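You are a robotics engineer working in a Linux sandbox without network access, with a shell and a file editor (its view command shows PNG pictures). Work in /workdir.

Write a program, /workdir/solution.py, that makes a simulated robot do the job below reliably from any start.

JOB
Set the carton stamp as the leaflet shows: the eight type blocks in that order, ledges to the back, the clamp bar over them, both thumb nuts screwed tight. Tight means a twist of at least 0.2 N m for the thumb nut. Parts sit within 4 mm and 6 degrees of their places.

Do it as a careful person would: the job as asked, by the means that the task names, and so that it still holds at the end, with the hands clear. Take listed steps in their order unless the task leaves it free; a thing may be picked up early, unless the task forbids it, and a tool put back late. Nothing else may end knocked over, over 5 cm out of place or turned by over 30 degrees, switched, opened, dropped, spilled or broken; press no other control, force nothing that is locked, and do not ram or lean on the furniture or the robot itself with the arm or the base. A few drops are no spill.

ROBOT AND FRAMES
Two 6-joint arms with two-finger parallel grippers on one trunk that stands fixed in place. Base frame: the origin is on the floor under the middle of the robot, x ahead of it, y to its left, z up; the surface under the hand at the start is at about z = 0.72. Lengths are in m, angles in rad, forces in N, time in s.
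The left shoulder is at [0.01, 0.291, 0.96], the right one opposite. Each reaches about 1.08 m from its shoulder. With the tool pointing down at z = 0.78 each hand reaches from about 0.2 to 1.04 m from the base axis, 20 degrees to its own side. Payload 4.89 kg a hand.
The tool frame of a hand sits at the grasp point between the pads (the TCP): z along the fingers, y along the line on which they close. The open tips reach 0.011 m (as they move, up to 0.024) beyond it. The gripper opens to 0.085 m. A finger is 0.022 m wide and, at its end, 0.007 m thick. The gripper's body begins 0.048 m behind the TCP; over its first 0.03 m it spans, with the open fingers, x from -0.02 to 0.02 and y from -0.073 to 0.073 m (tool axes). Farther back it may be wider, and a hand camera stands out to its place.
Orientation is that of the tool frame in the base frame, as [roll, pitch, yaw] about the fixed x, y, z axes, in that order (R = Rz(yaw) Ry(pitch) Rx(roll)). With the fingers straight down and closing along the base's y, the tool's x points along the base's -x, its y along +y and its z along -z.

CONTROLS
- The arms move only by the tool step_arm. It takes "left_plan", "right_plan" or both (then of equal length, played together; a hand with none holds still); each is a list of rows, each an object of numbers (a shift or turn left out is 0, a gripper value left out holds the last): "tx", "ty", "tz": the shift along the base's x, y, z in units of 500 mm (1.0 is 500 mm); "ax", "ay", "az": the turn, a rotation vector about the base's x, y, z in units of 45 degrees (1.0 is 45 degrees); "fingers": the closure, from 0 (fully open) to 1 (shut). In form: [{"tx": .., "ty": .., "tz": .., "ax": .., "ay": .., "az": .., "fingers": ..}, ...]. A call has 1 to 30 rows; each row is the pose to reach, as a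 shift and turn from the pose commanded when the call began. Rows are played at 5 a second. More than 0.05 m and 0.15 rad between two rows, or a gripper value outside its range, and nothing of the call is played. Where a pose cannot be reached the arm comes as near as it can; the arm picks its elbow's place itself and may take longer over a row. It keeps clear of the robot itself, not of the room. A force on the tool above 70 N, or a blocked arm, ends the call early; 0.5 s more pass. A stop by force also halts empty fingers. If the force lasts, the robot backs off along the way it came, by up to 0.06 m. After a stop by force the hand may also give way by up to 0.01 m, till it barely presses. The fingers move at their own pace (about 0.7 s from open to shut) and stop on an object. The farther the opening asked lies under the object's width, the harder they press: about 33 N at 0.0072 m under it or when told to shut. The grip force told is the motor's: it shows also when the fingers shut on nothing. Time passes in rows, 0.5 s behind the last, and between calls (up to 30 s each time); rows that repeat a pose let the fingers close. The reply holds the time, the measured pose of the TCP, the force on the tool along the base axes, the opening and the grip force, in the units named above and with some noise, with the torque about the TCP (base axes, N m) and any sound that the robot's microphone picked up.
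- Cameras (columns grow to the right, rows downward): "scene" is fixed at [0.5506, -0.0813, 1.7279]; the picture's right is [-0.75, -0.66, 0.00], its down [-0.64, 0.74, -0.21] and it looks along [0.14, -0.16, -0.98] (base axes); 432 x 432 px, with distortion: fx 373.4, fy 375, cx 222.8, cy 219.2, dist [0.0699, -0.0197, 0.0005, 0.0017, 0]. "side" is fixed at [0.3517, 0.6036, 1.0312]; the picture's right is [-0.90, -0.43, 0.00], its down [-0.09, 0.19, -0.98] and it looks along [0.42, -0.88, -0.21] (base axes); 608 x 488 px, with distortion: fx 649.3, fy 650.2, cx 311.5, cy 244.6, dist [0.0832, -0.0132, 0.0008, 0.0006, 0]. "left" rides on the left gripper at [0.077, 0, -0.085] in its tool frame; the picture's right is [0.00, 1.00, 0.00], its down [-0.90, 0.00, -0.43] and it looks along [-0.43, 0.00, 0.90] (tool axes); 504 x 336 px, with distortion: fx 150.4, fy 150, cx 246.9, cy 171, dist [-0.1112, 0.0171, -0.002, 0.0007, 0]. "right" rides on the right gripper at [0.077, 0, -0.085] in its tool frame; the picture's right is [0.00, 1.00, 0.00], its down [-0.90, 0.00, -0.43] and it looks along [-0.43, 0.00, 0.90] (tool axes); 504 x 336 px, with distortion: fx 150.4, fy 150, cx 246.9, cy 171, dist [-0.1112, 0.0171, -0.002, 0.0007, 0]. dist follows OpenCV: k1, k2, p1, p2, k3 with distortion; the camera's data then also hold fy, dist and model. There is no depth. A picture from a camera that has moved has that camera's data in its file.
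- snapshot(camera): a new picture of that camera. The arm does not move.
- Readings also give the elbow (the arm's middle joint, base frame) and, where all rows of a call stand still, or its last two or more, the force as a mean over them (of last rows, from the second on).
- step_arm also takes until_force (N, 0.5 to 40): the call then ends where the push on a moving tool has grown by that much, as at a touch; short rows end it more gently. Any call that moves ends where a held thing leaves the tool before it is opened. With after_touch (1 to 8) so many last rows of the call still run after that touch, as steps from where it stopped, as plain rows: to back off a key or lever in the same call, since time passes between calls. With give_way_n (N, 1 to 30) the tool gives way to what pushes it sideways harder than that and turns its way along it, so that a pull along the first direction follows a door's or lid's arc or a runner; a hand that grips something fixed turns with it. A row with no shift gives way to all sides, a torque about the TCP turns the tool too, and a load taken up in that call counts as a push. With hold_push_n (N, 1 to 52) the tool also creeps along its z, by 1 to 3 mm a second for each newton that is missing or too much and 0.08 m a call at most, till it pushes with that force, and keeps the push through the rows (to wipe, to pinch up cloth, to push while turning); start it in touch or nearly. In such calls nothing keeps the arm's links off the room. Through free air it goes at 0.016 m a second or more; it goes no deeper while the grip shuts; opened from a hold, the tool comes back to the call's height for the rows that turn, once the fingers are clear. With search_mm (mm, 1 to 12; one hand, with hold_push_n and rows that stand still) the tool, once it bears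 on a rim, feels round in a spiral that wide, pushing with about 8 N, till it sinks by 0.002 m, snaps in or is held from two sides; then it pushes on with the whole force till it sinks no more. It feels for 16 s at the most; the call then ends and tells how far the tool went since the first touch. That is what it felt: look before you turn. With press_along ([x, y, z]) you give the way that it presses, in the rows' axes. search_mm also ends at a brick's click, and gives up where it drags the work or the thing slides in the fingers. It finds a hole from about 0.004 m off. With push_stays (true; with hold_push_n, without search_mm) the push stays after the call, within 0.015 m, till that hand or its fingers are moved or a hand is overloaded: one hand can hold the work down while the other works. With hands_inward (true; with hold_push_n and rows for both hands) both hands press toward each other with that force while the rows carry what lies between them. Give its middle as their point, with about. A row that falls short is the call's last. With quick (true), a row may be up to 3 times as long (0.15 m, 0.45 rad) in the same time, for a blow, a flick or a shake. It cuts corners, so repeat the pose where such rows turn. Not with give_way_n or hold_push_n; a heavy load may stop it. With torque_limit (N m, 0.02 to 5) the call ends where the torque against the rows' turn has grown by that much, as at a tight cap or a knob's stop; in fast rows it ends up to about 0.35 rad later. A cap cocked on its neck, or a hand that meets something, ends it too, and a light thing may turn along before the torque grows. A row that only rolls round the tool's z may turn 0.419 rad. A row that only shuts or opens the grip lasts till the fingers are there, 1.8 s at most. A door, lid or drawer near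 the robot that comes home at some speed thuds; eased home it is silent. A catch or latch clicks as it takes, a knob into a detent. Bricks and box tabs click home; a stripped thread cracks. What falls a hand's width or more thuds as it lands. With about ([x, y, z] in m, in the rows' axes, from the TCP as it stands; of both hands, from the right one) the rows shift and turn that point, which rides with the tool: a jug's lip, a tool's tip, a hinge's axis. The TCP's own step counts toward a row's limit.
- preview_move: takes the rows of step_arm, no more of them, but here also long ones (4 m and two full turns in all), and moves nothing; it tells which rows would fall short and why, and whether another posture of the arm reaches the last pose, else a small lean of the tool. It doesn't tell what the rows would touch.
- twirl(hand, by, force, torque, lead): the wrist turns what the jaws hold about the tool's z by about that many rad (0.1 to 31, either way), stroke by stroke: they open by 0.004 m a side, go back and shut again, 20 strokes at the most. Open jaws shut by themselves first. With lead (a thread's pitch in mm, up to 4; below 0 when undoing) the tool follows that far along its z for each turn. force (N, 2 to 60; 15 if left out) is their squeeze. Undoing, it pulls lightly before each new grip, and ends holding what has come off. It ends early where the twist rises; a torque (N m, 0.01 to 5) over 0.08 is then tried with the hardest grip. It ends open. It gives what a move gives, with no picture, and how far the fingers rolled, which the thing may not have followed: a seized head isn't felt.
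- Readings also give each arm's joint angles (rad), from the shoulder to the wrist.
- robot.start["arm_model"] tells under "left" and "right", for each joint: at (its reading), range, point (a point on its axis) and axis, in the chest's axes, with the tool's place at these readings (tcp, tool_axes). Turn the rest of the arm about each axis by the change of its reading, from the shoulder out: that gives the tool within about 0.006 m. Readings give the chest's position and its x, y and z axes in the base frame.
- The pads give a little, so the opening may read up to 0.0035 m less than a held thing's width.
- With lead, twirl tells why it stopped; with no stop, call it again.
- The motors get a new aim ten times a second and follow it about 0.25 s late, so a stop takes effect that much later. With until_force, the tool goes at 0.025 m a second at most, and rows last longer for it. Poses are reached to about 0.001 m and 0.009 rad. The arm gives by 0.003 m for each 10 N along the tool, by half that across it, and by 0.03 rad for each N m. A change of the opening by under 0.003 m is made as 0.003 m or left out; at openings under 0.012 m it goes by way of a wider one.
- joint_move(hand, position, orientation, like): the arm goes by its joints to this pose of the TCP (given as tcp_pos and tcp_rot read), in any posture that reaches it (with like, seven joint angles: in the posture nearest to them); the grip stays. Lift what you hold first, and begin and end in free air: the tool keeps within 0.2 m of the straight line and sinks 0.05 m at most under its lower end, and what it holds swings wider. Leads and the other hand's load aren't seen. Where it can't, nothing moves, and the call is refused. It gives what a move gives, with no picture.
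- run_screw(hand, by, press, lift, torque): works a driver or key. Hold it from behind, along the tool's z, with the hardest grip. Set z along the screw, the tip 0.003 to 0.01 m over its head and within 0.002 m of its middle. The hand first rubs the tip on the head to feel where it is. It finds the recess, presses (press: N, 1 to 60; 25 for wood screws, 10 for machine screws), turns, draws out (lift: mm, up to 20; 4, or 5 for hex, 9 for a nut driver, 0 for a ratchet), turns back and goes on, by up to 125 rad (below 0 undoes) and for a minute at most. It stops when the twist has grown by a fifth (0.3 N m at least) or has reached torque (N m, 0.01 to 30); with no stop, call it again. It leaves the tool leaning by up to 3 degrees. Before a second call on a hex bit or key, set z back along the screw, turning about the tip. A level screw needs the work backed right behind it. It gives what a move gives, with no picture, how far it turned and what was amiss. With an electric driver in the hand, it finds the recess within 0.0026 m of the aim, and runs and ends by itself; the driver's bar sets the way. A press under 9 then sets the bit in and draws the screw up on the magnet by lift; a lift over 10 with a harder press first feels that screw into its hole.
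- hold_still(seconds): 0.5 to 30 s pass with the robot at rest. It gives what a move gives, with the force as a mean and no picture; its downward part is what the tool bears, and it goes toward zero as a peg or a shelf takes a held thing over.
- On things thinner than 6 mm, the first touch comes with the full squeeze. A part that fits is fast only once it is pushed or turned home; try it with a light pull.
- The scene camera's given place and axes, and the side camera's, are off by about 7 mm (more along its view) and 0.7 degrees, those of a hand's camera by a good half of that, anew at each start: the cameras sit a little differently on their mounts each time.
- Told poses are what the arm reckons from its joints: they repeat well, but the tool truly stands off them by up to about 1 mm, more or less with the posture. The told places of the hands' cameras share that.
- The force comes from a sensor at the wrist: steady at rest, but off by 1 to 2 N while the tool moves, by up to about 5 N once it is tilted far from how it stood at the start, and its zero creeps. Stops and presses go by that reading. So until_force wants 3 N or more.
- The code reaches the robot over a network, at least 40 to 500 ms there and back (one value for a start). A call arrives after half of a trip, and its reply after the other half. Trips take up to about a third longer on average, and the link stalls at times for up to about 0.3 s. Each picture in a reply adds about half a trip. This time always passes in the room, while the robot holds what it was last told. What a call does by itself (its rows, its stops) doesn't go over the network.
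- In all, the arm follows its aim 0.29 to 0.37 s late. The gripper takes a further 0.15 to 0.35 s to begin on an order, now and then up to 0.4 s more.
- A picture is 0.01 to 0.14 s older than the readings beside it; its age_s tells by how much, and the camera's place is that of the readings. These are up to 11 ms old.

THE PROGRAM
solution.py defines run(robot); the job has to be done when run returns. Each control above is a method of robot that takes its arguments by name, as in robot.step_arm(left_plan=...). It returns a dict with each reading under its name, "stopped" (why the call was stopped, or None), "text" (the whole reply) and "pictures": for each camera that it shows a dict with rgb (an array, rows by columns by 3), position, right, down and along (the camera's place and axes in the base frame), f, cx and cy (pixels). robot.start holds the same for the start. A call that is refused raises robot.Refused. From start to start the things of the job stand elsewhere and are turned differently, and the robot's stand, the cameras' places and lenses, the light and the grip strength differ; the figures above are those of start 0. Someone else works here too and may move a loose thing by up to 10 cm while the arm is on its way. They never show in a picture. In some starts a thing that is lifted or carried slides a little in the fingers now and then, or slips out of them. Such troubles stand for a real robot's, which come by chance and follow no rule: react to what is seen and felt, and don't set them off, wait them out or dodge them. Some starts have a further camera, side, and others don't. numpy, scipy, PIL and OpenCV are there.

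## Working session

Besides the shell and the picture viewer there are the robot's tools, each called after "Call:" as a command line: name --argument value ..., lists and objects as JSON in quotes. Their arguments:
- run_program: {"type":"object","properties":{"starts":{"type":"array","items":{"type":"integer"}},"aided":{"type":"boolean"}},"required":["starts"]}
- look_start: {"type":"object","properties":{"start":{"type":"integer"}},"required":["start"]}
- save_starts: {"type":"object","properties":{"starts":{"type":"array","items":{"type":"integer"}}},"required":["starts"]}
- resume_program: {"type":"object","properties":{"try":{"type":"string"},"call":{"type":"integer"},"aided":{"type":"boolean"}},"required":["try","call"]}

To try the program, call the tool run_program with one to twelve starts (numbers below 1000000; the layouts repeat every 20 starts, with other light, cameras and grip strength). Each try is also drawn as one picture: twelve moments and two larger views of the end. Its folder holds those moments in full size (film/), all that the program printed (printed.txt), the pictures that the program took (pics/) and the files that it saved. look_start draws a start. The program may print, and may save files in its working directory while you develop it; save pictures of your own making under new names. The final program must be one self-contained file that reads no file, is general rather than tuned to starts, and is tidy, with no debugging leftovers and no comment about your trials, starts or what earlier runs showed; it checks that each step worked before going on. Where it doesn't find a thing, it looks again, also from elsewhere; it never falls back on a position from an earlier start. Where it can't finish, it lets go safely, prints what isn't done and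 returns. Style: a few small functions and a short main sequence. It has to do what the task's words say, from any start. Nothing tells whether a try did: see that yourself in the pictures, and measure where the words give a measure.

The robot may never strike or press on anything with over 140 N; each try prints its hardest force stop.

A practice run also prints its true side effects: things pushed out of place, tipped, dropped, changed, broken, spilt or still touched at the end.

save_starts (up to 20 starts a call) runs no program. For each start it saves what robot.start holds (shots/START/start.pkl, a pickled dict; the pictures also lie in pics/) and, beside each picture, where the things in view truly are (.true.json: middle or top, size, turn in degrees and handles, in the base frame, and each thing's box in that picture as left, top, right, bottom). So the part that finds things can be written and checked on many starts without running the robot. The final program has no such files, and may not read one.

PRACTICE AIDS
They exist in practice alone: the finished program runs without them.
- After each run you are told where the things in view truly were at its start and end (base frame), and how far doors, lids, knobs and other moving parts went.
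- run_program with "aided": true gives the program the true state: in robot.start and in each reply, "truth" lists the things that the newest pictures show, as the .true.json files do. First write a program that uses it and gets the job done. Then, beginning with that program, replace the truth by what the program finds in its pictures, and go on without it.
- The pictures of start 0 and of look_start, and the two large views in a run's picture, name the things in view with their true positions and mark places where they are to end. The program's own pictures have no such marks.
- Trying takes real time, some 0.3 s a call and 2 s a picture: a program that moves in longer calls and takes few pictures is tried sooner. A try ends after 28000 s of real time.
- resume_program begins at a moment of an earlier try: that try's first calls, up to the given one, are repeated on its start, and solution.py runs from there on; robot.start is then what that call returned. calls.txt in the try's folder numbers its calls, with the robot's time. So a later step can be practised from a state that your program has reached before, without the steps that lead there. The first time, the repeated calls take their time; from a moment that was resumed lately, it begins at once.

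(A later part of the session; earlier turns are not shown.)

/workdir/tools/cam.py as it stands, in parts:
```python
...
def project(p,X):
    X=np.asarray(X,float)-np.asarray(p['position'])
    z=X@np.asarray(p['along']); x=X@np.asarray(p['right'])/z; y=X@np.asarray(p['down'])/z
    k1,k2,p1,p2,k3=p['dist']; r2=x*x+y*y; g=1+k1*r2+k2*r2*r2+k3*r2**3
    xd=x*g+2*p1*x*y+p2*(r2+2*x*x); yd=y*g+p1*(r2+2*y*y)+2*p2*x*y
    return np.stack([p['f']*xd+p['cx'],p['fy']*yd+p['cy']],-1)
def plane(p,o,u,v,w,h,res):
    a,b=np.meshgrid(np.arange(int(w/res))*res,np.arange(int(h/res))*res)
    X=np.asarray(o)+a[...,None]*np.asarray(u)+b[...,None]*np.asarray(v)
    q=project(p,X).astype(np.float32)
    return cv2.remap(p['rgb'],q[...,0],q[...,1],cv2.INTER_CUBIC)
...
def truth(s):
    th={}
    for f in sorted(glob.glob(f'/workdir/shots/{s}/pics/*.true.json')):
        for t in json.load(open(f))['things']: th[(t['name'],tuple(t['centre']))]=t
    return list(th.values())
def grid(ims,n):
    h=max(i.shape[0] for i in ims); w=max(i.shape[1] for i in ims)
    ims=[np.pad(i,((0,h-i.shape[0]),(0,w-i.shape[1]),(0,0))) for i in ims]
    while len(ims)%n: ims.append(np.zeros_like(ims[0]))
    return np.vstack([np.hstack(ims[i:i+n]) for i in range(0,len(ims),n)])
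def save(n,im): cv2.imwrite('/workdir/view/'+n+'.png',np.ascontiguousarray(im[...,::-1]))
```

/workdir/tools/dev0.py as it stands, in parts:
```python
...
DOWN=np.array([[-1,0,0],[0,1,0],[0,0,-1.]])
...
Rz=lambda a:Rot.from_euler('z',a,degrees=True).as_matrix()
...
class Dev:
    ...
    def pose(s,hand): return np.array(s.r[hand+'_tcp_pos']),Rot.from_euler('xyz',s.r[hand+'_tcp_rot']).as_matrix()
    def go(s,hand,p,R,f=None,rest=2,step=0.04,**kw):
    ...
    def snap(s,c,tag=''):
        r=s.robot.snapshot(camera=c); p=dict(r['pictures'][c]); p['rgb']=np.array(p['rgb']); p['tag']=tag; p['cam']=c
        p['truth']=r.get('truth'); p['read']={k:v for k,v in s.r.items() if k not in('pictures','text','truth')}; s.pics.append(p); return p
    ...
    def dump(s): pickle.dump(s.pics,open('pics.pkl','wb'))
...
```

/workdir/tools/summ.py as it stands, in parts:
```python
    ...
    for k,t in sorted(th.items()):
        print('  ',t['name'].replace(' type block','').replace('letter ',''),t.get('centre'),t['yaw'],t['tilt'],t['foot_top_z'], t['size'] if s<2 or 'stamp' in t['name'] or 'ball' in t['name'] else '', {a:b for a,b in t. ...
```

View /workdir/view/a.png

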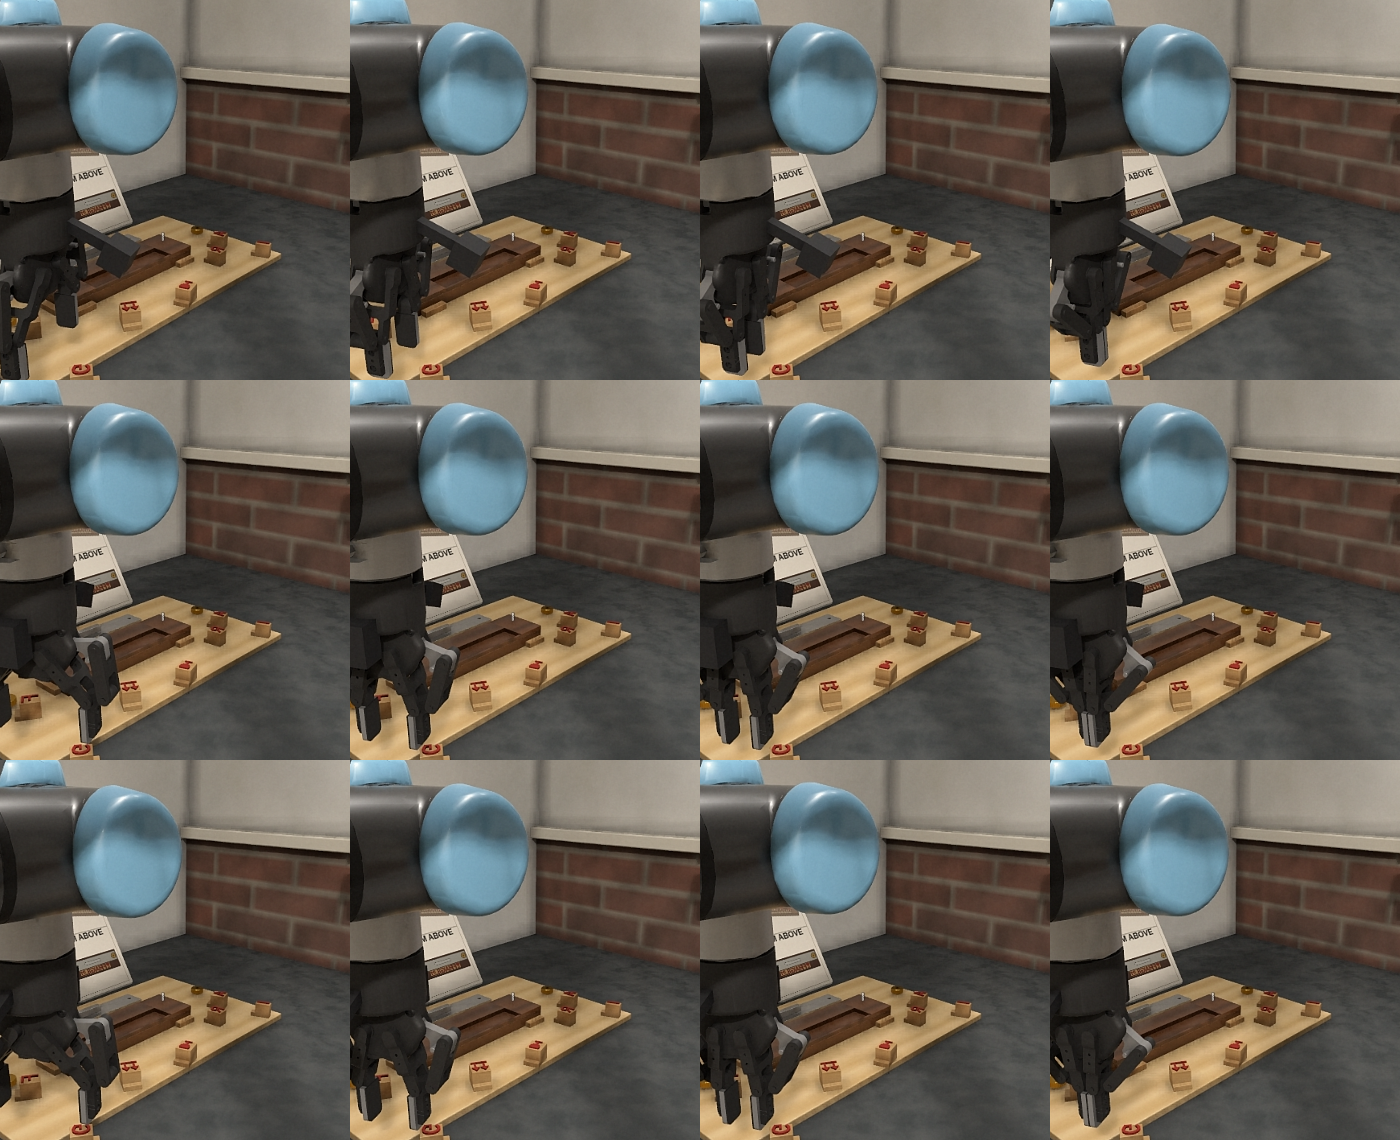

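View /workdir/view/b.png

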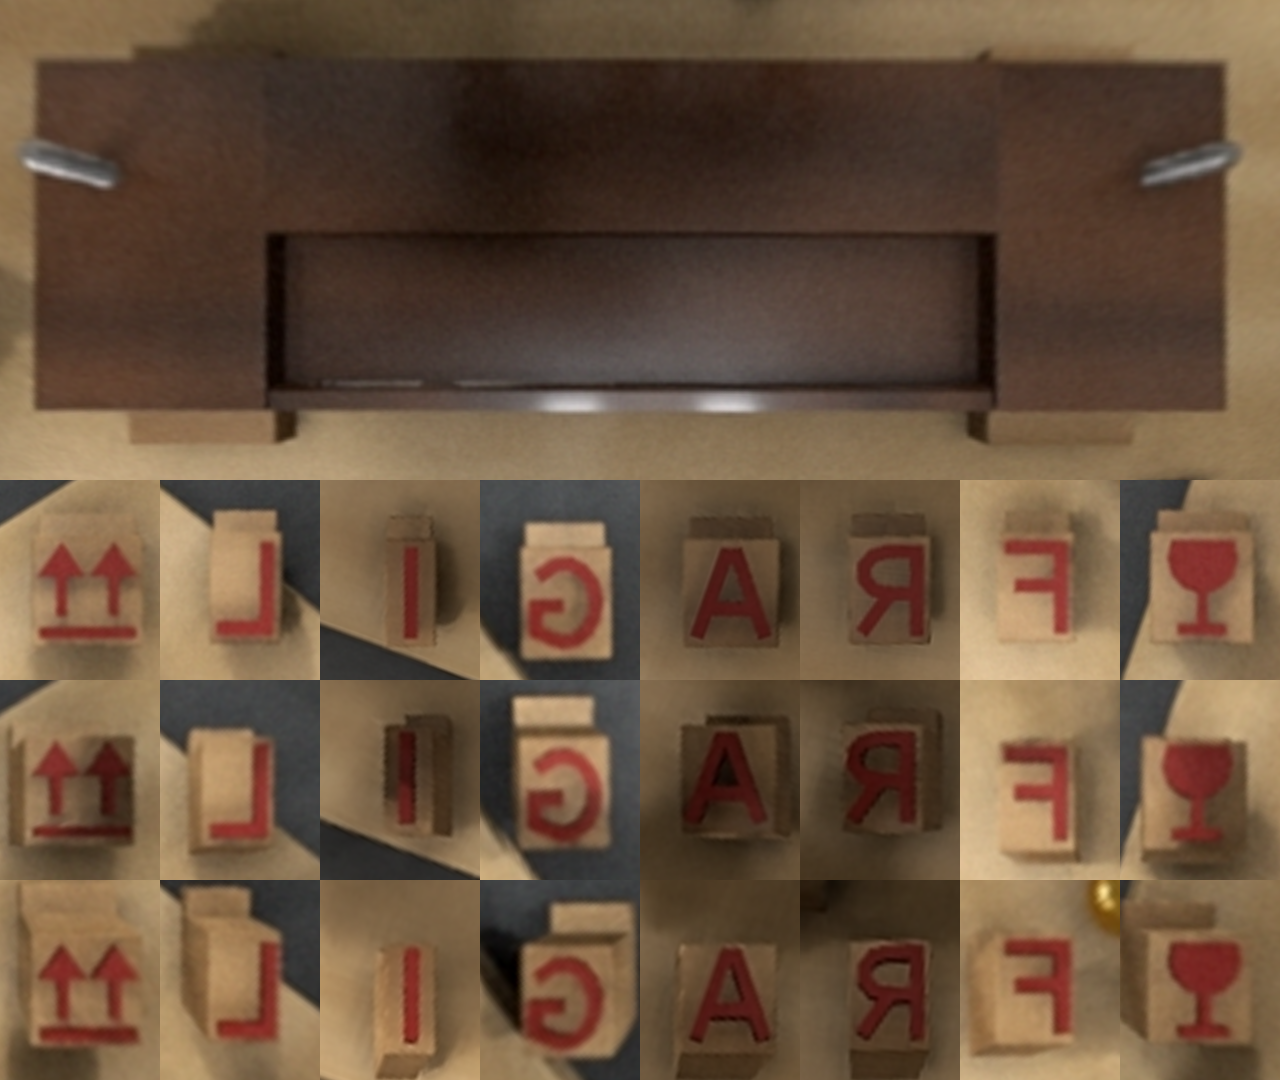

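```bash
cd /workdir; cat > tools/fit0.py <<'E'
import sys; sys.path.insert(0,'/workdir/tools')
from cam import *
from scipy.optimize import least_squares
from scipy.spatial.transform import Rotation as Rot
def fixcam(p,m):
    R=np.stack([p['right'],p['down'],p['along']],1); u,_,vt=np.linalg.svd(R); R=u@vt
    q=dict(p); q['position']=p['position']+R@m[:3]; R=R@Rot.from_rotvec(m[3:6]).as_matrix()
    q['right'],q['down'],q['along']=R.T
    if len(m)>6:
        q['f']=p['f']*(1+m[6]); q['fy']=p['fy']*(1+m[7]); q['cx']=p['cx']+m[8]*150; q['cy']=p['cy']+m[9]*150; q['dist']=p['dist']+np.r_[m[10:12],0,0,0]
    return q
def seg(a,b,n):
    a,b=np.array(a,float),np.array(b,float); s=(np.arange(n)+1)/(n+1)
    return a+s[:,None]*(b-a),np.tile((b-a)/np.linalg.norm(b-a),(n,1))
def rect(x0,x1,y0,y1,z,nx,ny):
    return [seg([x0,y0,z],[x1,y0,z],nx),seg([x1,y0,z],[x1,y1,z],ny),seg([x1,y1,z],[x0,y1,z],nx),seg([x0,y1,z],[x0,y0,z],ny)]
def circ(x,y,z,r,n):
    a=np.arange(n)*2*np.pi/n; return [(np.stack([x+r*np.cos(a),y+r*np.sin(a),z+0*a],1),np.stack([-np.sin(a),np.cos(a),0*a],1))]
def search(q,X,T,rng):
    u=project(q,X); t=project(q,X+T*1e-4)-u; t/=np.linalg.norm(t,axis=1)[:,None]+1e-12; n=np.stack([t[:,1],-t[:,0]],1)
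    s=np.arange(-rng-1,rng+1.01,0.25)
    prof=0
    for k in(-1,0,1):
        g=(u[:,None]+n[:,None]*s[None,:,None]+k*t[:,None]).astype(np.float32)
        prof=prof+cv2.remap(q['img'],g[...,0],g[...,1],cv2.INTER_CUBIC)/3
    d=np.linalg.norm(prof[:,6:]-prof[:,:-6],axis=2); s=s[3:-3]
    i=np.clip((d*np.exp(-0.5*(s/rng)**2)).argmax(1),1,len(s)-2); r=np.arange(len(i))
    for _ in range(3): i=np.clip(i+(d[r,i+1]>d[r,i])*1-(d[r,i-1]>d[r,i])*1,1,len(s)-2)
    a,b,c=d[r,i-1],d[r,i],d[r,i+1]; off=s[i]+0.25*np.clip(0.5*(a-c)/(a-2*b+c-1e-9),-1,1)
    V=X-q['position']; V/=np.linalg.norm(V,axis=1)[:,None]
    ok=(V@q['along']>0.45)&(u[:,0]>8)&(u[:,0]<496)&(u[:,1]>8)&(u[:,1]<190+np.maximum(0,abs(u[:,0]-250)-90)*0.6)&(b>=a)&(b>=c)&(b>5)
    return u+n*off[:,None],n,ok
def solve(P,model,x0,free,rngs=(8,5,3,2,1.5,1.5),intr=False,verbose=True):
    x=dict(x0)
    for p in P: p['img']=p['rgb'].astype(np.float32)
    mount=lambda x,c:np.array([x[c+str(i)] for i in range(12 if intr else 6)])
    for rng in rngs:
        obs=[]
        X,T,G,vis=model(x)
        for p in P:
            q=fixcam(p,mount(x,p['cam'])); u,n,ok=search(q,X,T,rng); ok&=vis(q['position'],rng); obs.append((u[ok],n[ok],ok))
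        def res(v):
            y=dict(x); y.update(zip(free,v)); X=model(y)[0]
            return np.concatenate([((project(fixcam(p,mount(y,p['cam'])),X[ok])-u)*n).sum(1) for p,(u,n,ok) in zip(P,obs)])
        r=least_squares(res,[x[k] for k in free],loss='cauchy',f_scale=max(0.25,rng/6),x_scale=1e-3,max_nfev=12)
        x.update(zip(free,r.x))
    if verbose:
        g=np.concatenate([G[o[2]] for o in obs]); print('resid',{k:(int((g==k).sum()),round(float(np.median(abs(r.fun[g==k]))),2)) for k in map(str,np.unique(g))})
        print({k:round(float(x[k])*1000,2) for k in free})
    return x
def pack(groups,x,pre):
    X=np.vstack([e[0] for k,g in groups for e in g]); T=np.vstack([e[1] for k,g in groups for e in g]); G=np.concatenate([[k]*len(e[0]) for k,g in groups for e in g])
    R=Rot.from_rotvec([0,0,x[pre+'a']]).as_matrix()
    return X@R.T+[x[pre+'x'],x[pre+'y'],0],T@R.T,G
def model(x):
    A=pack([('top',rect(-x['hx'],x['hx'],-x['hy'],x['hy'],x['zt'],10,30)),('pocket',rect(x['p0'],x['p1'],-x['py'],x['py'],x['zt'],6,20)),('floor',rect(x['p0'],x['p1'],-x['py'],x['py'],x['zf'],4,12))],x,'s')
    B=pack([('board',rect(-x['bhx'],x['bhx'],-x['bhy'],x['bhy'],x['zb'],30,50))],x,'b')
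    C=pack([('bar',rect(-x['chx'],x['chx'],-x['chy'],x['chy'],x['zc'],5,20)),('fin',rect(x['f0'],x['f1'],-x['fy'],x['fy'],x['zfin'],2,10)),('hole',circ(x['hox'],x['hoy'],x['zc'],x['hr'],12)+circ(x['hox'],-x['hoy'],x['zc'],x['hr'],12))],x,'c')
    X,T,G=[np.concatenate(k) for k in zip(A,B,C)]
    N=np.cross(T,[0,0,1])
    def vis(c,rng):
        v=c-X; v/=np.linalg.norm(v,axis=1)[:,None]; s=(v*N).sum(1)
        ok=np.where(G=='pocket',(s>0)|(s<-0.4),np.where(G=='floor',s<-0.4,np.where(G=='hole',s>-0.1,s<0)))
        return ok&((rng<4)|np.isin(G,['top','board','bar']))
    return X,T,G,vis
X0=dict(sx=.775,sy=-.068,sa=0,hx=.042,hy=.142,zt=.758,p0=-.037,p1=.0,py=.087,zf=.748,bx=.78,by=-.068,ba=0,bhx=.165,bhy=.285,zb=.732,cx=.885,cy=-.068,ca=0,chx=.021,chy=.139,zc=.735,f0=-.004,f1=.004,fy=.045,zfin=.749,hox=0,hoy=.125,hr=.003)
GEO=list(X0)
for c in('left','right'): X0.update({c+str(i):0. for i in range(12)})
if __name__=='__main__':
    P=pickle.load(open('runs/004_start1/pics.pkl','rb'))
    print([t for t in truth(3) if 'board' in t['name']])
    out={}
    for c in('left','right'):
        Q=[p for p in P if p['cam']==c and p['tag']=='stamp']
        x=solve(Q,model,X0,['sx','sy','zt','bx','by','bhx','bhy']+[c+str(i) for i in range(6)],rngs=(10,8,5))
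        x=solve(Q,model,x,GEO+[c+str(i) for i in range(6)],rngs=(3,3,2,1.5,1.5)); out[c]=x
        solve(Q,model,x,GEO+[c+str(i) for i in range(12)],rngs=(1.5,1.5),intr=True)
    pickle.dump(out,open('tools/cal1.pkl','wb'))
E
time python tools/fit0.py
```

```text
[{'name': 'type work board', 'centre': [0.78, -0.018, 0.731], 'size': [0.56, 0.32, 0.022], 'yaw': -90.0, 'tilt': 0, 'foot_top_z': [0.72, 0.742], 'box': [16, 261, 436, 428]}]
resid {'bar': (271, 1.26), 'board': (914, 0.2), 'top': (756, 0.24)}
{'sx': 776.18, 'sy': -67.21, 'zt': 758.55, 'bx': 780.79, 'by': -66.96, 'bhx': 158.75, 'bhy': 278.21, 'left0': -1.34, 'left1': -1.0, 'left2': 3.08, 'left3': -3.43, 'left4': -0.79, 'left5': -1.09}
resid {'bar': (265, 0.16), 'board': (885, 0.12), 'fin': (116, 0.27), 'floor': (63, 0.23), 'hole': (112, 0.16), 'pocket': (240, 0.22), 'top': (754, 0.2)}
{'sx': 776.11, 'sy': -67.24, 'sa': -0.77, 'hx': 41.93, 'hy': 141.97, 'zt': 758.74, 'p0': -36.68, 'p1': 0.38, 'py': 87.18, 'zf': 751.64, 'bx': 780.87, 'by': -67.02, 'ba': -0.49, 'bhx': 159.56, 'bhy': 279.63, 'zb': 731.09, 'cx': 901.14, 'cy': -67.28, 'ca': -1.05, 'chx': 5.56, 'chy': 138.74, 'zc': 736.35, 'f0': -8.03, 'f1': -9.87, 'fy': 46.02, 'zfin': 748.82, 'hox': -15.18, 'hoy': 123.93, 'hr': 3.47, 'left0': -1.28, 'left1': -0.81, 'left2': 2.97, 'left3': -2.47, 'left4': -0.95, 'left5': -0.99}
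resid {'bar': (266, 0.14), 'board': (891, 0.11), 'fin': (114, 0.25), 'floor': (64, 0.23), 'hole': (111, 0.16), 'pocket': (240, 0.24), 'top': (760, 0.18)}
{'sx': 776.08, 'sy': -67.23, 'sa': -0.69, 'hx': 41.92, 'hy': 142.0, 'zt': 759.08, 'p0': -36.59, 'p1': 0.44, 'py': 87.19, 'zf': 751.94, 'bx': 780.88, 'by': -67.02, 'ba': -0.31, 'bhx': 159.52, 'bhy': 279.51, 'zb': 731.39, 'cx': 900.98, 'cy': -67.23, 'ca': -0.84, 'chx': 5.69, 'chy': 138.66, 'zc': 736.68, 'f0': -3.16, 'f1': -9.64, 'fy': 46.98, 'zfin': 749.0, 'hox': -15.04, 'hoy': 123.9, 'hr': 3.47, 'left0': -1.46, 'left1': -1.0, 'left2': 2.43, 'left3': -1.89, 'left4': -1.55, 'left5': -1.13, 'left6': 2.0, 'left7': 2.69, 'left8': -2.03, 'left9': -2.47, 'left10': -0.38, 'left11': 0.18}
resid {'bar': (268, 2.14), 'board': (951, 0.22), 'top': (759, 0.22)}
{'sx': 776.78, 'sy': -66.9, 'zt': 759.54, 'bx': 781.9, 'by': -66.96, 'bhx': 159.35, 'bhy': 279.41, 'right0': 3.02, 'right1': 0.41, 'right2': -0.12, 'right3': 2.61, 'right4': 3.81, 'right5': -0.22}
resid {'bar': (271, 0.15), 'board': (926, 0.18), 'fin': (115, 0.28), 'floor': (63, 0.17), 'hole': (120, 0.16), 'pocket': (230, 0.2), 'top': (762, 0.19)}
{'sx': 776.73, 'sy': -67.02, 'sa': 1.38, 'hx': 41.96, 'hy': 142.06, 'zt': 759.63, 'p0': -36.67, 'p1': 0.47, 'py': 87.25, 'zf': 752.34, 'bx': 781.95, 'by': -66.91, 'ba': 1.33, 'bhx': 159.86, 'bhy': 280.43, 'zb': 731.34, 'cx': 897.28, 'cy': -66.84, 'ca': 1.6, 'chx': 10.06, 'chy': 138.78, 'zc': 737.51, 'f0': 233.36, 'f1': -5.07, 'fy': 43.57, 'zfin': 749.5, 'hox': -10.67, 'hoy': 124.01, 'hr': 3.63, 'right0': 2.91, 'right1': 0.56, 'right2': -0.14, 'right3': 3.44, 'right4': 4.6, 'right5': -1.27}
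resid {'bar': (269, 0.15), 'board': (927, 0.17), 'fin': (106, 0.25), 'floor': (63, 0.14), 'hole': (120, 0.15), 'pocket': (229, 0.22), 'top': (761, 0.19)}
{'sx': 776.73, 'sy': -67.03, 'sa': 1.33, 'hx': 41.94, 'hy': 142.08, 'zt': 759.74, 'p0': -36.63, 'p1': 0.47, 'py': 87.25, 'zf': 752.45, 'bx': 781.96, 'by': -66.98, 'ba': 1.29, 'bhx': 159.87, 'bhy': 280.37, 'zb': 731.46, 'cx': 902.84, 'cy': -66.83, 'ca': 1.74, 'chx': 4.48, 'chy': 138.72, 'zc': 737.62, 'f0': 244.02, 'f1': -10.58, 'fy': 63.33, 'zfin': 749.57, 'hox': -16.25, 'hoy': 124.0, 'hr': 3.63, 'right0': 2.69, 'right1': 0.46, 'right2': -0.23, 'right3': 4.38, 'right4': 3.88, 'right5': -1.25, 'right6': 0.83, 'right7': 1.55, 'right8': -2.32, 'right9': -1.7, 'right10': -1.11, 'right11': 0.36}
real	0m16.767s
user	0m24.934s
sys	0m1.319s
```

```bash
cd /workdir; cat > /tmp/a.py <<'E'
import sys; sys.path.insert(0,'tools')
from fit0 import *
P=pickle.load(open('runs/004_start1/pics.pkl','rb')); C=pickle.load(open('tools/cal1.pkl','rb'))
Q=[fixcam(p,np.array([C[p['cam']][p['cam']+str(i)] for i in range(6)])) for p in P]
x=C['left']; sx,sy=x['sx'],x['sy']
g=lambda im:(255*(im/255.)**0.6).astype(np.uint8)
a=plane(Q[18],[sx+0.14,sy+0.15,0.7365],[0,-1,0],[-1,0,0],0.3,0.06,0.0002)
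a2=plane(Q[17],[sx+0.14,sy+0.15,0.7365],[0,-1,0],[-1,0,0],0.3,0.06,0.0002)
b=[g(plane(Q[i],[sx+0.025,sy+0.135,0.759],[0,-1,0],[-1,0,0],0.075,0.075,0.0002)) for i in(2,4,8,12,13,14,18,15)]
im=grid(b,4)
save('a',np.vstack([a[:,:im.shape[1]],a2[:,:im.shape[1]],im]))
for i in(2,4,8,12,13,14,18,15,17): print(i,(Q[i]['position']-[sx,sy,0]).round(3))
E
python /tmp/a.py
```

```text
Traceback (most recent call last):
  File "/tmp/a.py", line 4, in <module>
    Q=[fixcam(p,np.array([C[p['cam']][p['cam']+str(i)] for i in range(6)])) for p in P]
                          ~^^^^^^^^^^
KeyError: 'side'
```

View /workdir/view/a.png

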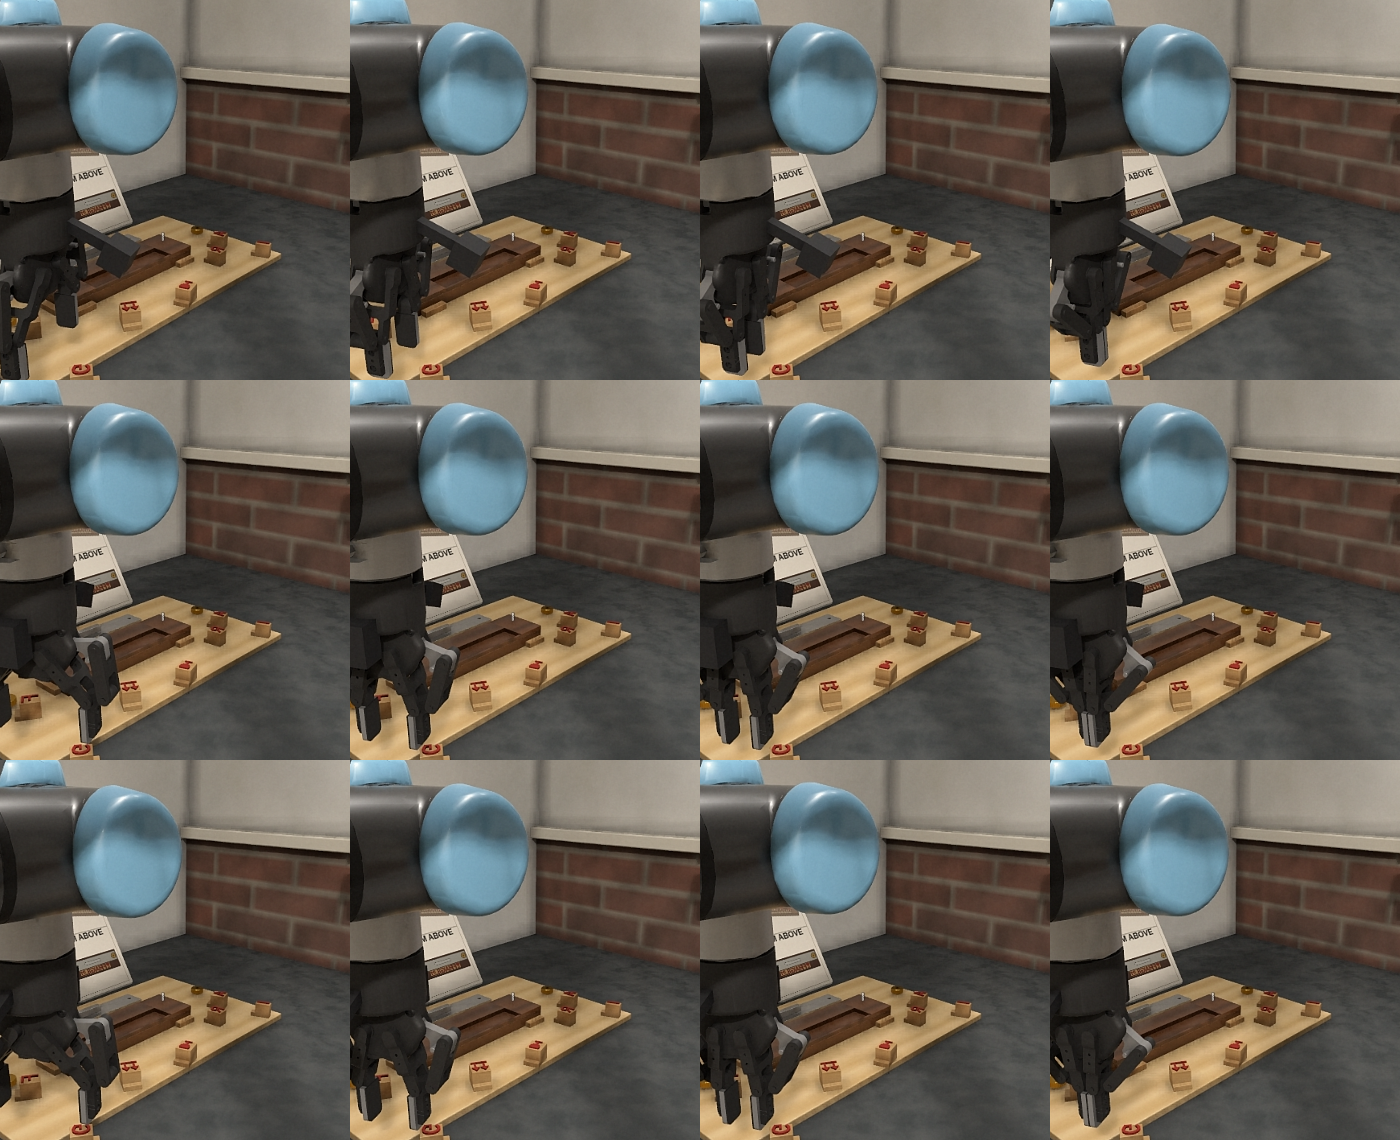

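```bash
cd /workdir; sed -i "s/for p in P\]$/for p in P if p['cam']!='side']/" /tmp/a.py; rm view/a.png; python /tmp/a.py
```

```text
2 [-0.019  0.099  0.882]
4 [-0.12  -0.001  0.882]
8 [0.041 0.05  0.882]
12 [-0.001  0.12   0.882]
13 [-0.001  0.019  0.882]
14 [0.039 0.099 0.882]
18 [0.062 0.098 0.878]
15 [0.059 0.041 0.896]
17 [ 0.031 -0.002  0.887]
```

View /workdir/view/a.png

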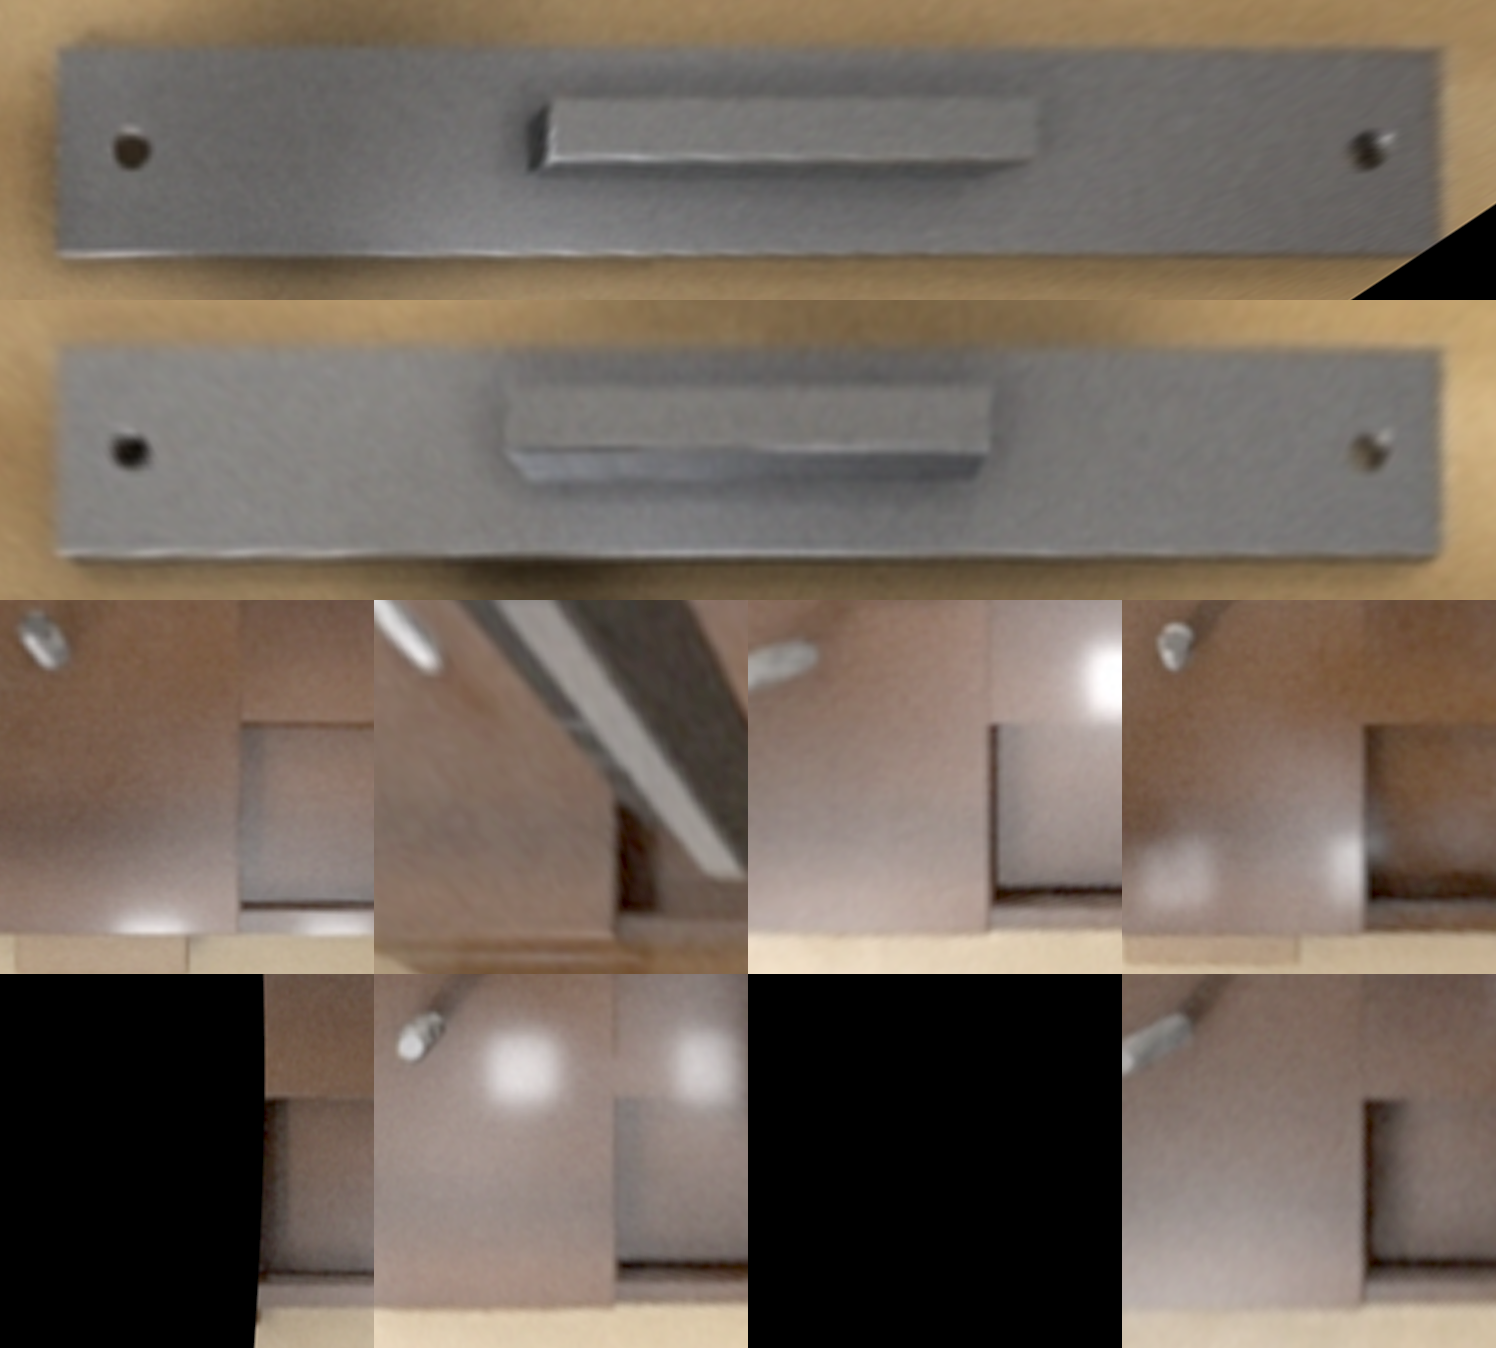

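```bash
cd /workdir; cat > /tmp/a.py <<'E'
import sys; sys.path.insert(0,'tools')
from fit0 import *
P=pickle.load(open('runs/004_start1/pics.pkl','rb')); C=pickle.load(open('tools/cal1.pkl','rb'))
M={k:v for c in C for k,v in C[c].items() if k.startswith(c)}
T={t['name']:t for t in truth(1)}
def hidden(X,c,boxes):
    h=np.zeros(len(X),bool); d=c-X
    for lo,hi in boxes:
        a=(np.array(lo)+1e-5-X)/(d+1e-12); b=(np.array(hi)-1e-5-X)/(d+1e-12)
        h|=np.maximum(np.minimum(a,b).max(1),0)<np.maximum(a,b).min(1)
    return h
def block(x):
    w,d,D,h,l=x['w']/2,x['d'],x['D'],x['h'],x['l']
    pr=[(0,0),(D,0),(D,l),(d,l),(d,h),(0,h)]; E=[]
    for i,(y,z) in enumerate(pr):
        y2,z2=pr[(i+1)%6]; E.append(seg([-w,y,z],[w,y,z],6))
        for s in(-w,w): E.append(seg([s,y,z],[s,y2,z2],[8,2,2,4,8,8][i]))
    Xl=np.vstack([e[0] for e in E]); X,Tt,G=pack([('b',E)],x,''); X[:,2]+=x['z']
    R=Rot.from_rotvec([0,0,x['a']]).as_matrix()
    return X,Tt,G,lambda c,r:~hidden(Xl,(c-[x['x'],x['y'],x['z']])@R,[([-w,0,0],[w,d,h]),([-w,0,0],[w,D,l])])
ims=[];poses={}
for n in ['arrows','letter l','letter i','letter g','letter a','letter r','letter f','wine glass']:
    t=T[n+' type block']; a=np.radians(t['yaw']); u=np.array([np.cos(a),np.sin(a),0]); v=np.array([-np.sin(a),np.cos(a),0])
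    c=np.array(t['centre'])-0.018*v+[0.0013,0.001,0]
    Q=[p for p in P if p['tag']==t['name']]
    x=dict(M,x=c[0],y=c[1],z=t['foot_top_z'][0],a=a,w=t['size'][0],d=.027,D=.036,h=.027,l=.009)
    x=solve(Q,block,x,list('xyza'),rngs=(2,),verbose=False)
    x=solve(Q,block,x,list('xyzawdDhl'),rngs=(2,1.5,1.2,1),verbose=False); poses[n]=x
    print(n,{k:round(x[k]*1000,1) for k in 'xyzwdDhl'}.__repr__().replace('np.float64',''),np.degrees(x['a']).round(1))
    a=x['a']; u=np.array([np.cos(a),np.sin(a),0]); v=np.array([-np.sin(a),np.cos(a),0])
    o=np.array([x['x'],x['y'],x['z']+0.0295])-0.015*u+0.030*v
    im=np.mean([plane(fixcam(q,np.array([M[q['cam']+str(i)] for i in range(6)])),o,u,-v,0.0301,0.0321,0.00008).astype(float) for q in (Q[0],Q[4])],0)
    im=(im/im.max()*255).astype(np.uint8)
    for k in range(7):
        im[::4,int(k*62.5)]=[0,255,255]; im[int(k*62.5),::4]=[0,255,255]
    ims.append(im)
save('a',grid(ims,4)); pickle.dump(poses,open('tools/poses1.pkl','wb'))
def bar(x):
    X,Tt,G=pack([('bar',rect(-x['chx'],x['chx'],-x['chy'],x['chy'],x['zc'],5,20)),('fin',rect(x['f0'],x['f1'],-x['fy'],x['fy'],x['zfin'],2,10)),('hole',circ(x['hox'],x['hoy'],x['zc'],x['hr'],12)+circ(x['hox'],-x['hoy'],x['zc'],x['hr'],12))],x,'c')
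    N=np.cross(Tt,[0,0,1])
    return X,Tt,G,lambda c,r:(G!='bar')|(((c-X)*N).sum(1)<0)|(((c-X)*N).sum(1)>.05)
for c in C:
    Q=[p for p in P if p['cam']==c and p['tag']=='stamp']
    x=dict(C[c],cx=C[c]['sx']+.11,chx=.021,f0=-.006,f1=.006,fy=.044,hox=0)
    solve(Q,bar,x,['cx','cy','ca','chx','chy','zc','f0','f1','fy','zfin','hox','hoy','hr'],rngs=(1.5,1.2,1))
    # studs: cylinder silhouettes
    for sg in(1,-1):
        A=[];b=[];ws=[]
        for p in Q:
            q=fixcam(p,np.array([M[c+str(i)] for i in range(6)])); s=np.array([x['sx']+.0145,x['sy']+sg*.124,0]); v=(s-q['position'])*[1,1,0]
            if not .05<np.linalg.norm(v)<.2: continue
            n=np.cross(v,[0,0,1]); n/=np.linalg.norm(n); o=[]
            for e in(1,-1):
                X,Tt=seg(s+e*n*.0028+[0,0,.763],s+e*n*.0028+[0,0,.772],3); u,nn,ok=search(q,X,Tt,1.2)
                k=((project(q,X+n*1e-3)-project(q,X))*nn).sum(1); o.append(np.median(((u-project(q,X))*nn).sum(1)/k)+e*2.8 if ok.all() else np.nan)
            if np.isfinite(o).all(): A.append(n[:2]); b.append(np.mean(o)); ws.append(o[0]-o[1])
        print('stud',c,sg,(np.linalg.lstsq(np.array(A),np.array(b))[0]+[14.5+x['sa']*124*sg,124*sg]).round(2),np.median(ws).round(2),len(ws))
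def nut(x):
    X,Tt,G=pack([('top',circ(0,0,x['z1'],x['r'],24)),('bot',circ(0,0,x['z0'],x['r'],24)),('hole',circ(0,0,x['z1'],x['hr'],12))],x,''); N=np.cross(Tt,[0,0,1])
    return X,Tt,G,lambda c,r:(G!='bot')|(((c-X)*N).sum(1)>.02)
for c,p in(('left',(.781,.148)),('right',(.8095,-.315))):
    solve([q for q in P if q['cam']==c and 'nut' in q['tag']],nut,dict(M,x=p[0],y=p[1],a=0,z0=.732,z1=.744,r=.013,hr=.003),['x','y','z0','z1','r','hr'],rngs=(2,1.5,1))
E
python /tmp/a.py
```

```text
arrows {'x': (663.3), 'y': (16.4), 'z': (733.0), 'w': (27.5), 'd': (27.2), 'D': (35.7), 'h': (26.1), 'l': (4.6)} 57.9
letter l {'x': (798.1), 'y': (194.0), 'z': (732.8), 'w': (18.0), 'd': (27.3), 'D': (35.8), 'h': (26.1), 'l': (6.0)} 37.4
letter i {'x': (628.6), 'y': (-316.1), 'z': (732.9), 'w': (12.7), 'd': (27.3), 'D': (36.9), 'h': (26.1), 'l': (4.8)} -69.3
letter g {'x': (606.3), 'y': (167.0), 'z': (719.3), 'w': (22.6), 'd': (28.0), 'D': (36.0), 'h': (27.3), 'l': (8.2)} 143.2
letter a {'x': (718.7), 'y': (-296.0), 'z': (732.0), 'w': (24.2), 'd': (27.7), 'D': (36.2), 'h': (27.2), 'l': (6.6)} -70.0
letter r {'x': (672.8), 'y': (-227.6), 'z': (732.5), 'w': (20.7), 'd': (27.6), 'D': (35.9), 'h': (26.7), 'l': (9.3)} -83.7
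letter f {'x': (722.9), 'y': (129.3), 'z': (732.9), 'w': (18.4), 'd': (25.6), 'D': (35.5), 'h': (26.8), 'l': (8.6)} -34.5
wine glass {'x': (639.1), 'y': (-96.3), 'z': (731.8), 'w': (25.9), 'd': (27.7), 'D': (35.6), 'h': (25.9), 'l': (8.9)} 18.3
resid {'bar': (407, 0.15), 'fin': (247, 0.25), 'hole': (203, 0.18)}
{'cx': 885.75, 'cy': -67.23, 'ca': -0.56, 'chx': 21.07, 'chy': 138.93, 'zc': 736.19, 'f0': -5.67, 'f1': 6.21, 'fy': 44.86, 'zfin': 747.63, 'hox': 0.12, 'hoy': 123.93, 'hr': 3.33}
stud left 1 [ 14.13 123.91] 6.55 5
stud left -1 [  14.66 -123.9 ] 5.46 4
resid {'bar': (432, 0.16), 'fin': (252, 0.24), 'hole': (216, 0.18)}
{'cx': 886.42, 'cy': -66.83, 'ca': 1.83, 'chx': 21.03, 'chy': 138.86, 'zc': 737.33, 'f0': -5.6, 'f1': 6.17, 'fy': 44.79, 'zfin': 748.84, 'hox': 0.21, 'hoy': 123.99, 'hr': 3.55}
stud right 1 [ 14.28 123.72] 6.26 5
stud right -1 [  14.08 -124.09] 6.19 5
resid {'bot': (16, 0.19), 'hole': (57, 0.21), 'top': (109, 0.17)}
{'x': 780.94, 'y': 147.6, 'z0': 732.1, 'z1': 744.34, 'r': 11.87, 'hr': 2.92}
resid {'bot': (13, 0.17), 'hole': (60, 0.13), 'top': (112, 0.21)}
{'x': 809.98, 'y': -315.11, 'z0': 732.55, 'z1': 744.77, 'r': 11.95, 'hr': 3.12}
```

View /workdir/view/a.png

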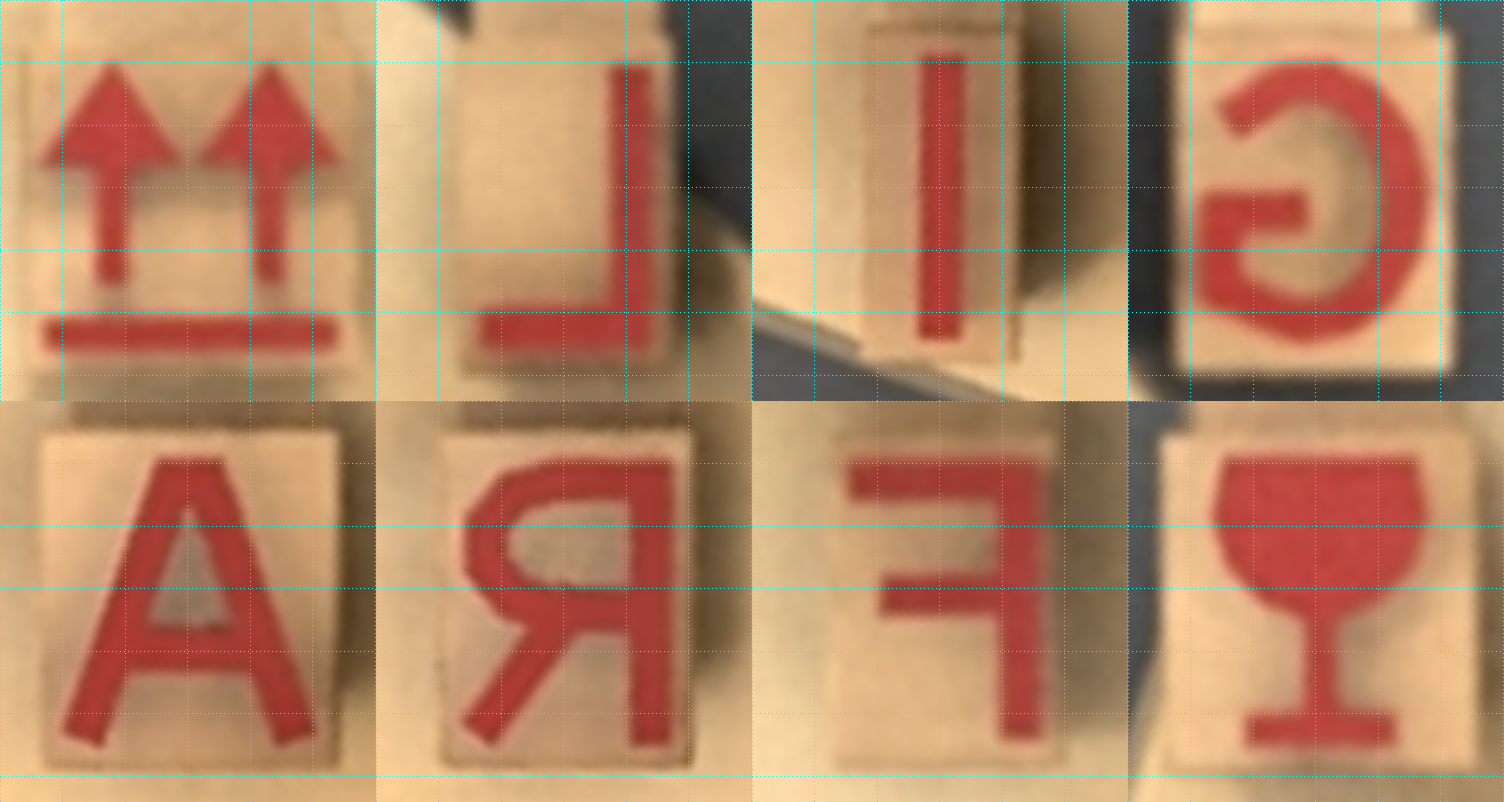

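```bash
cd /workdir
python - <<'E' > /tmp/poses.py
import pickle
P=pickle.load(open('/workdir/tools/poses1.pkl','rb'))
print('POSES=',[[round(float(x[k]),4) for k in 'xya']+[0.72 if x['z']<0.725 else 0.732] for x in P.values()])
E
cat tools/dev0.py /tmp/poses.py - > solution.py <<'E'
W=[.028,.018,.013,.022,.024,.021,.020,.026]
S={'left':np.array([.7761,-.06724,0]),'right':np.array([.7767,-.0670,0])}
def run(robot):
    D=Dev(robot)
    def say(h,t):
        r=D.r; print(t,((np.array(r[h+'_tcp_pos'])-S[h])*1000).round(1),r[h+'_wrist_force'],r[h+'_wrist_torque'],r[h+'_gripper_width'],r[h+'_grasp_force'])
    h='left'
    for w in (0.044,0.028,0.012):
        D.go(h,[0.68,0.09,0.762],DOWN,1-w/0.085,rest=3)
        D.go(h,[0.68,0.09,0.750],DOWN,step=0.001,until_force=4,rest=0); say(h,f'touch {w}')
        D.go(h,[0.68,0.09,0.762],DOWN)
    D.go(h,[0.68,0.09,0.84],DOWN)
    y=0.0872; last='left'
    for i,(x0,y0,a,z) in enumerate(POSES):
        h='left' if y0>-0.15 else 'right'; sg=1 if h=='left' else -1
        if h!=last: D.go(last,[0.55,-sg*0.5,0.9],DOWN); last=h
        B=Rz(np.degrees(a)); off=max(0,0.0125-W[i]/2)
        c=np.array([x0,y0,z])+B@[off,0.014,0.013+0.024]
        ang=(np.degrees(a)+90)%180-90; flip=abs(ang-np.degrees(a))>1
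        R=Rz(ang)@DOWN
        D.go(h,[c[0],c[1],0.84],R,0.5); D.go(h,c+[0,0,.03],R); D.snap(h,'pre'); D.go(h,c,R,step=0.015); D.go(h,c,R,1,rest=3); say(h,f'grip {i}')
        D.go(h,[c[0],c[1],0.84],R); D.snap(h,'lift')
        R=Rz(90 if flip else -90)@DOWN
        g=S[h]+[-0.0181-0.004,y-W[i]/2-off,0.7515+0.037]; gap=0.002 if i<7 else 0.001
        D.go(h,[g[0],g[1],0.84],R); D.go(h,g+[0,-gap,0.012 if i<7 else 0.032],R,step=0.015); D.go(h,g+[0,-gap,0.011 if i<7 else 0.031],R); D.snap(h,'hover'); say(h,' hover')
        D.go(h,g+[0,-gap,-0.003],R,step=0.0015,until_force=5,rest=0); say(h,' down')
        p=D.pose(h)[0]; g[2]=p[2]+0.002
        if i in (0,4):
            for dx in(0.002,-0.002,0):
                D.go(h,g+[dx,-gap,0],R,rest=3); say(h,f' dx{dx}'); D.snap(h,'push')
        D.go(h,g+[0,0.001,0],R,step=0.001,rest=3); say(h,' push')
        D.go(h,g,R); D.go(h,g,R,1-0.036/0.085); D.go(h,[g[0],g[1],0.84],R); D.snap(h,'after')
        y-=W[i]
    D.dump()
E
```

```text
(no output)
```

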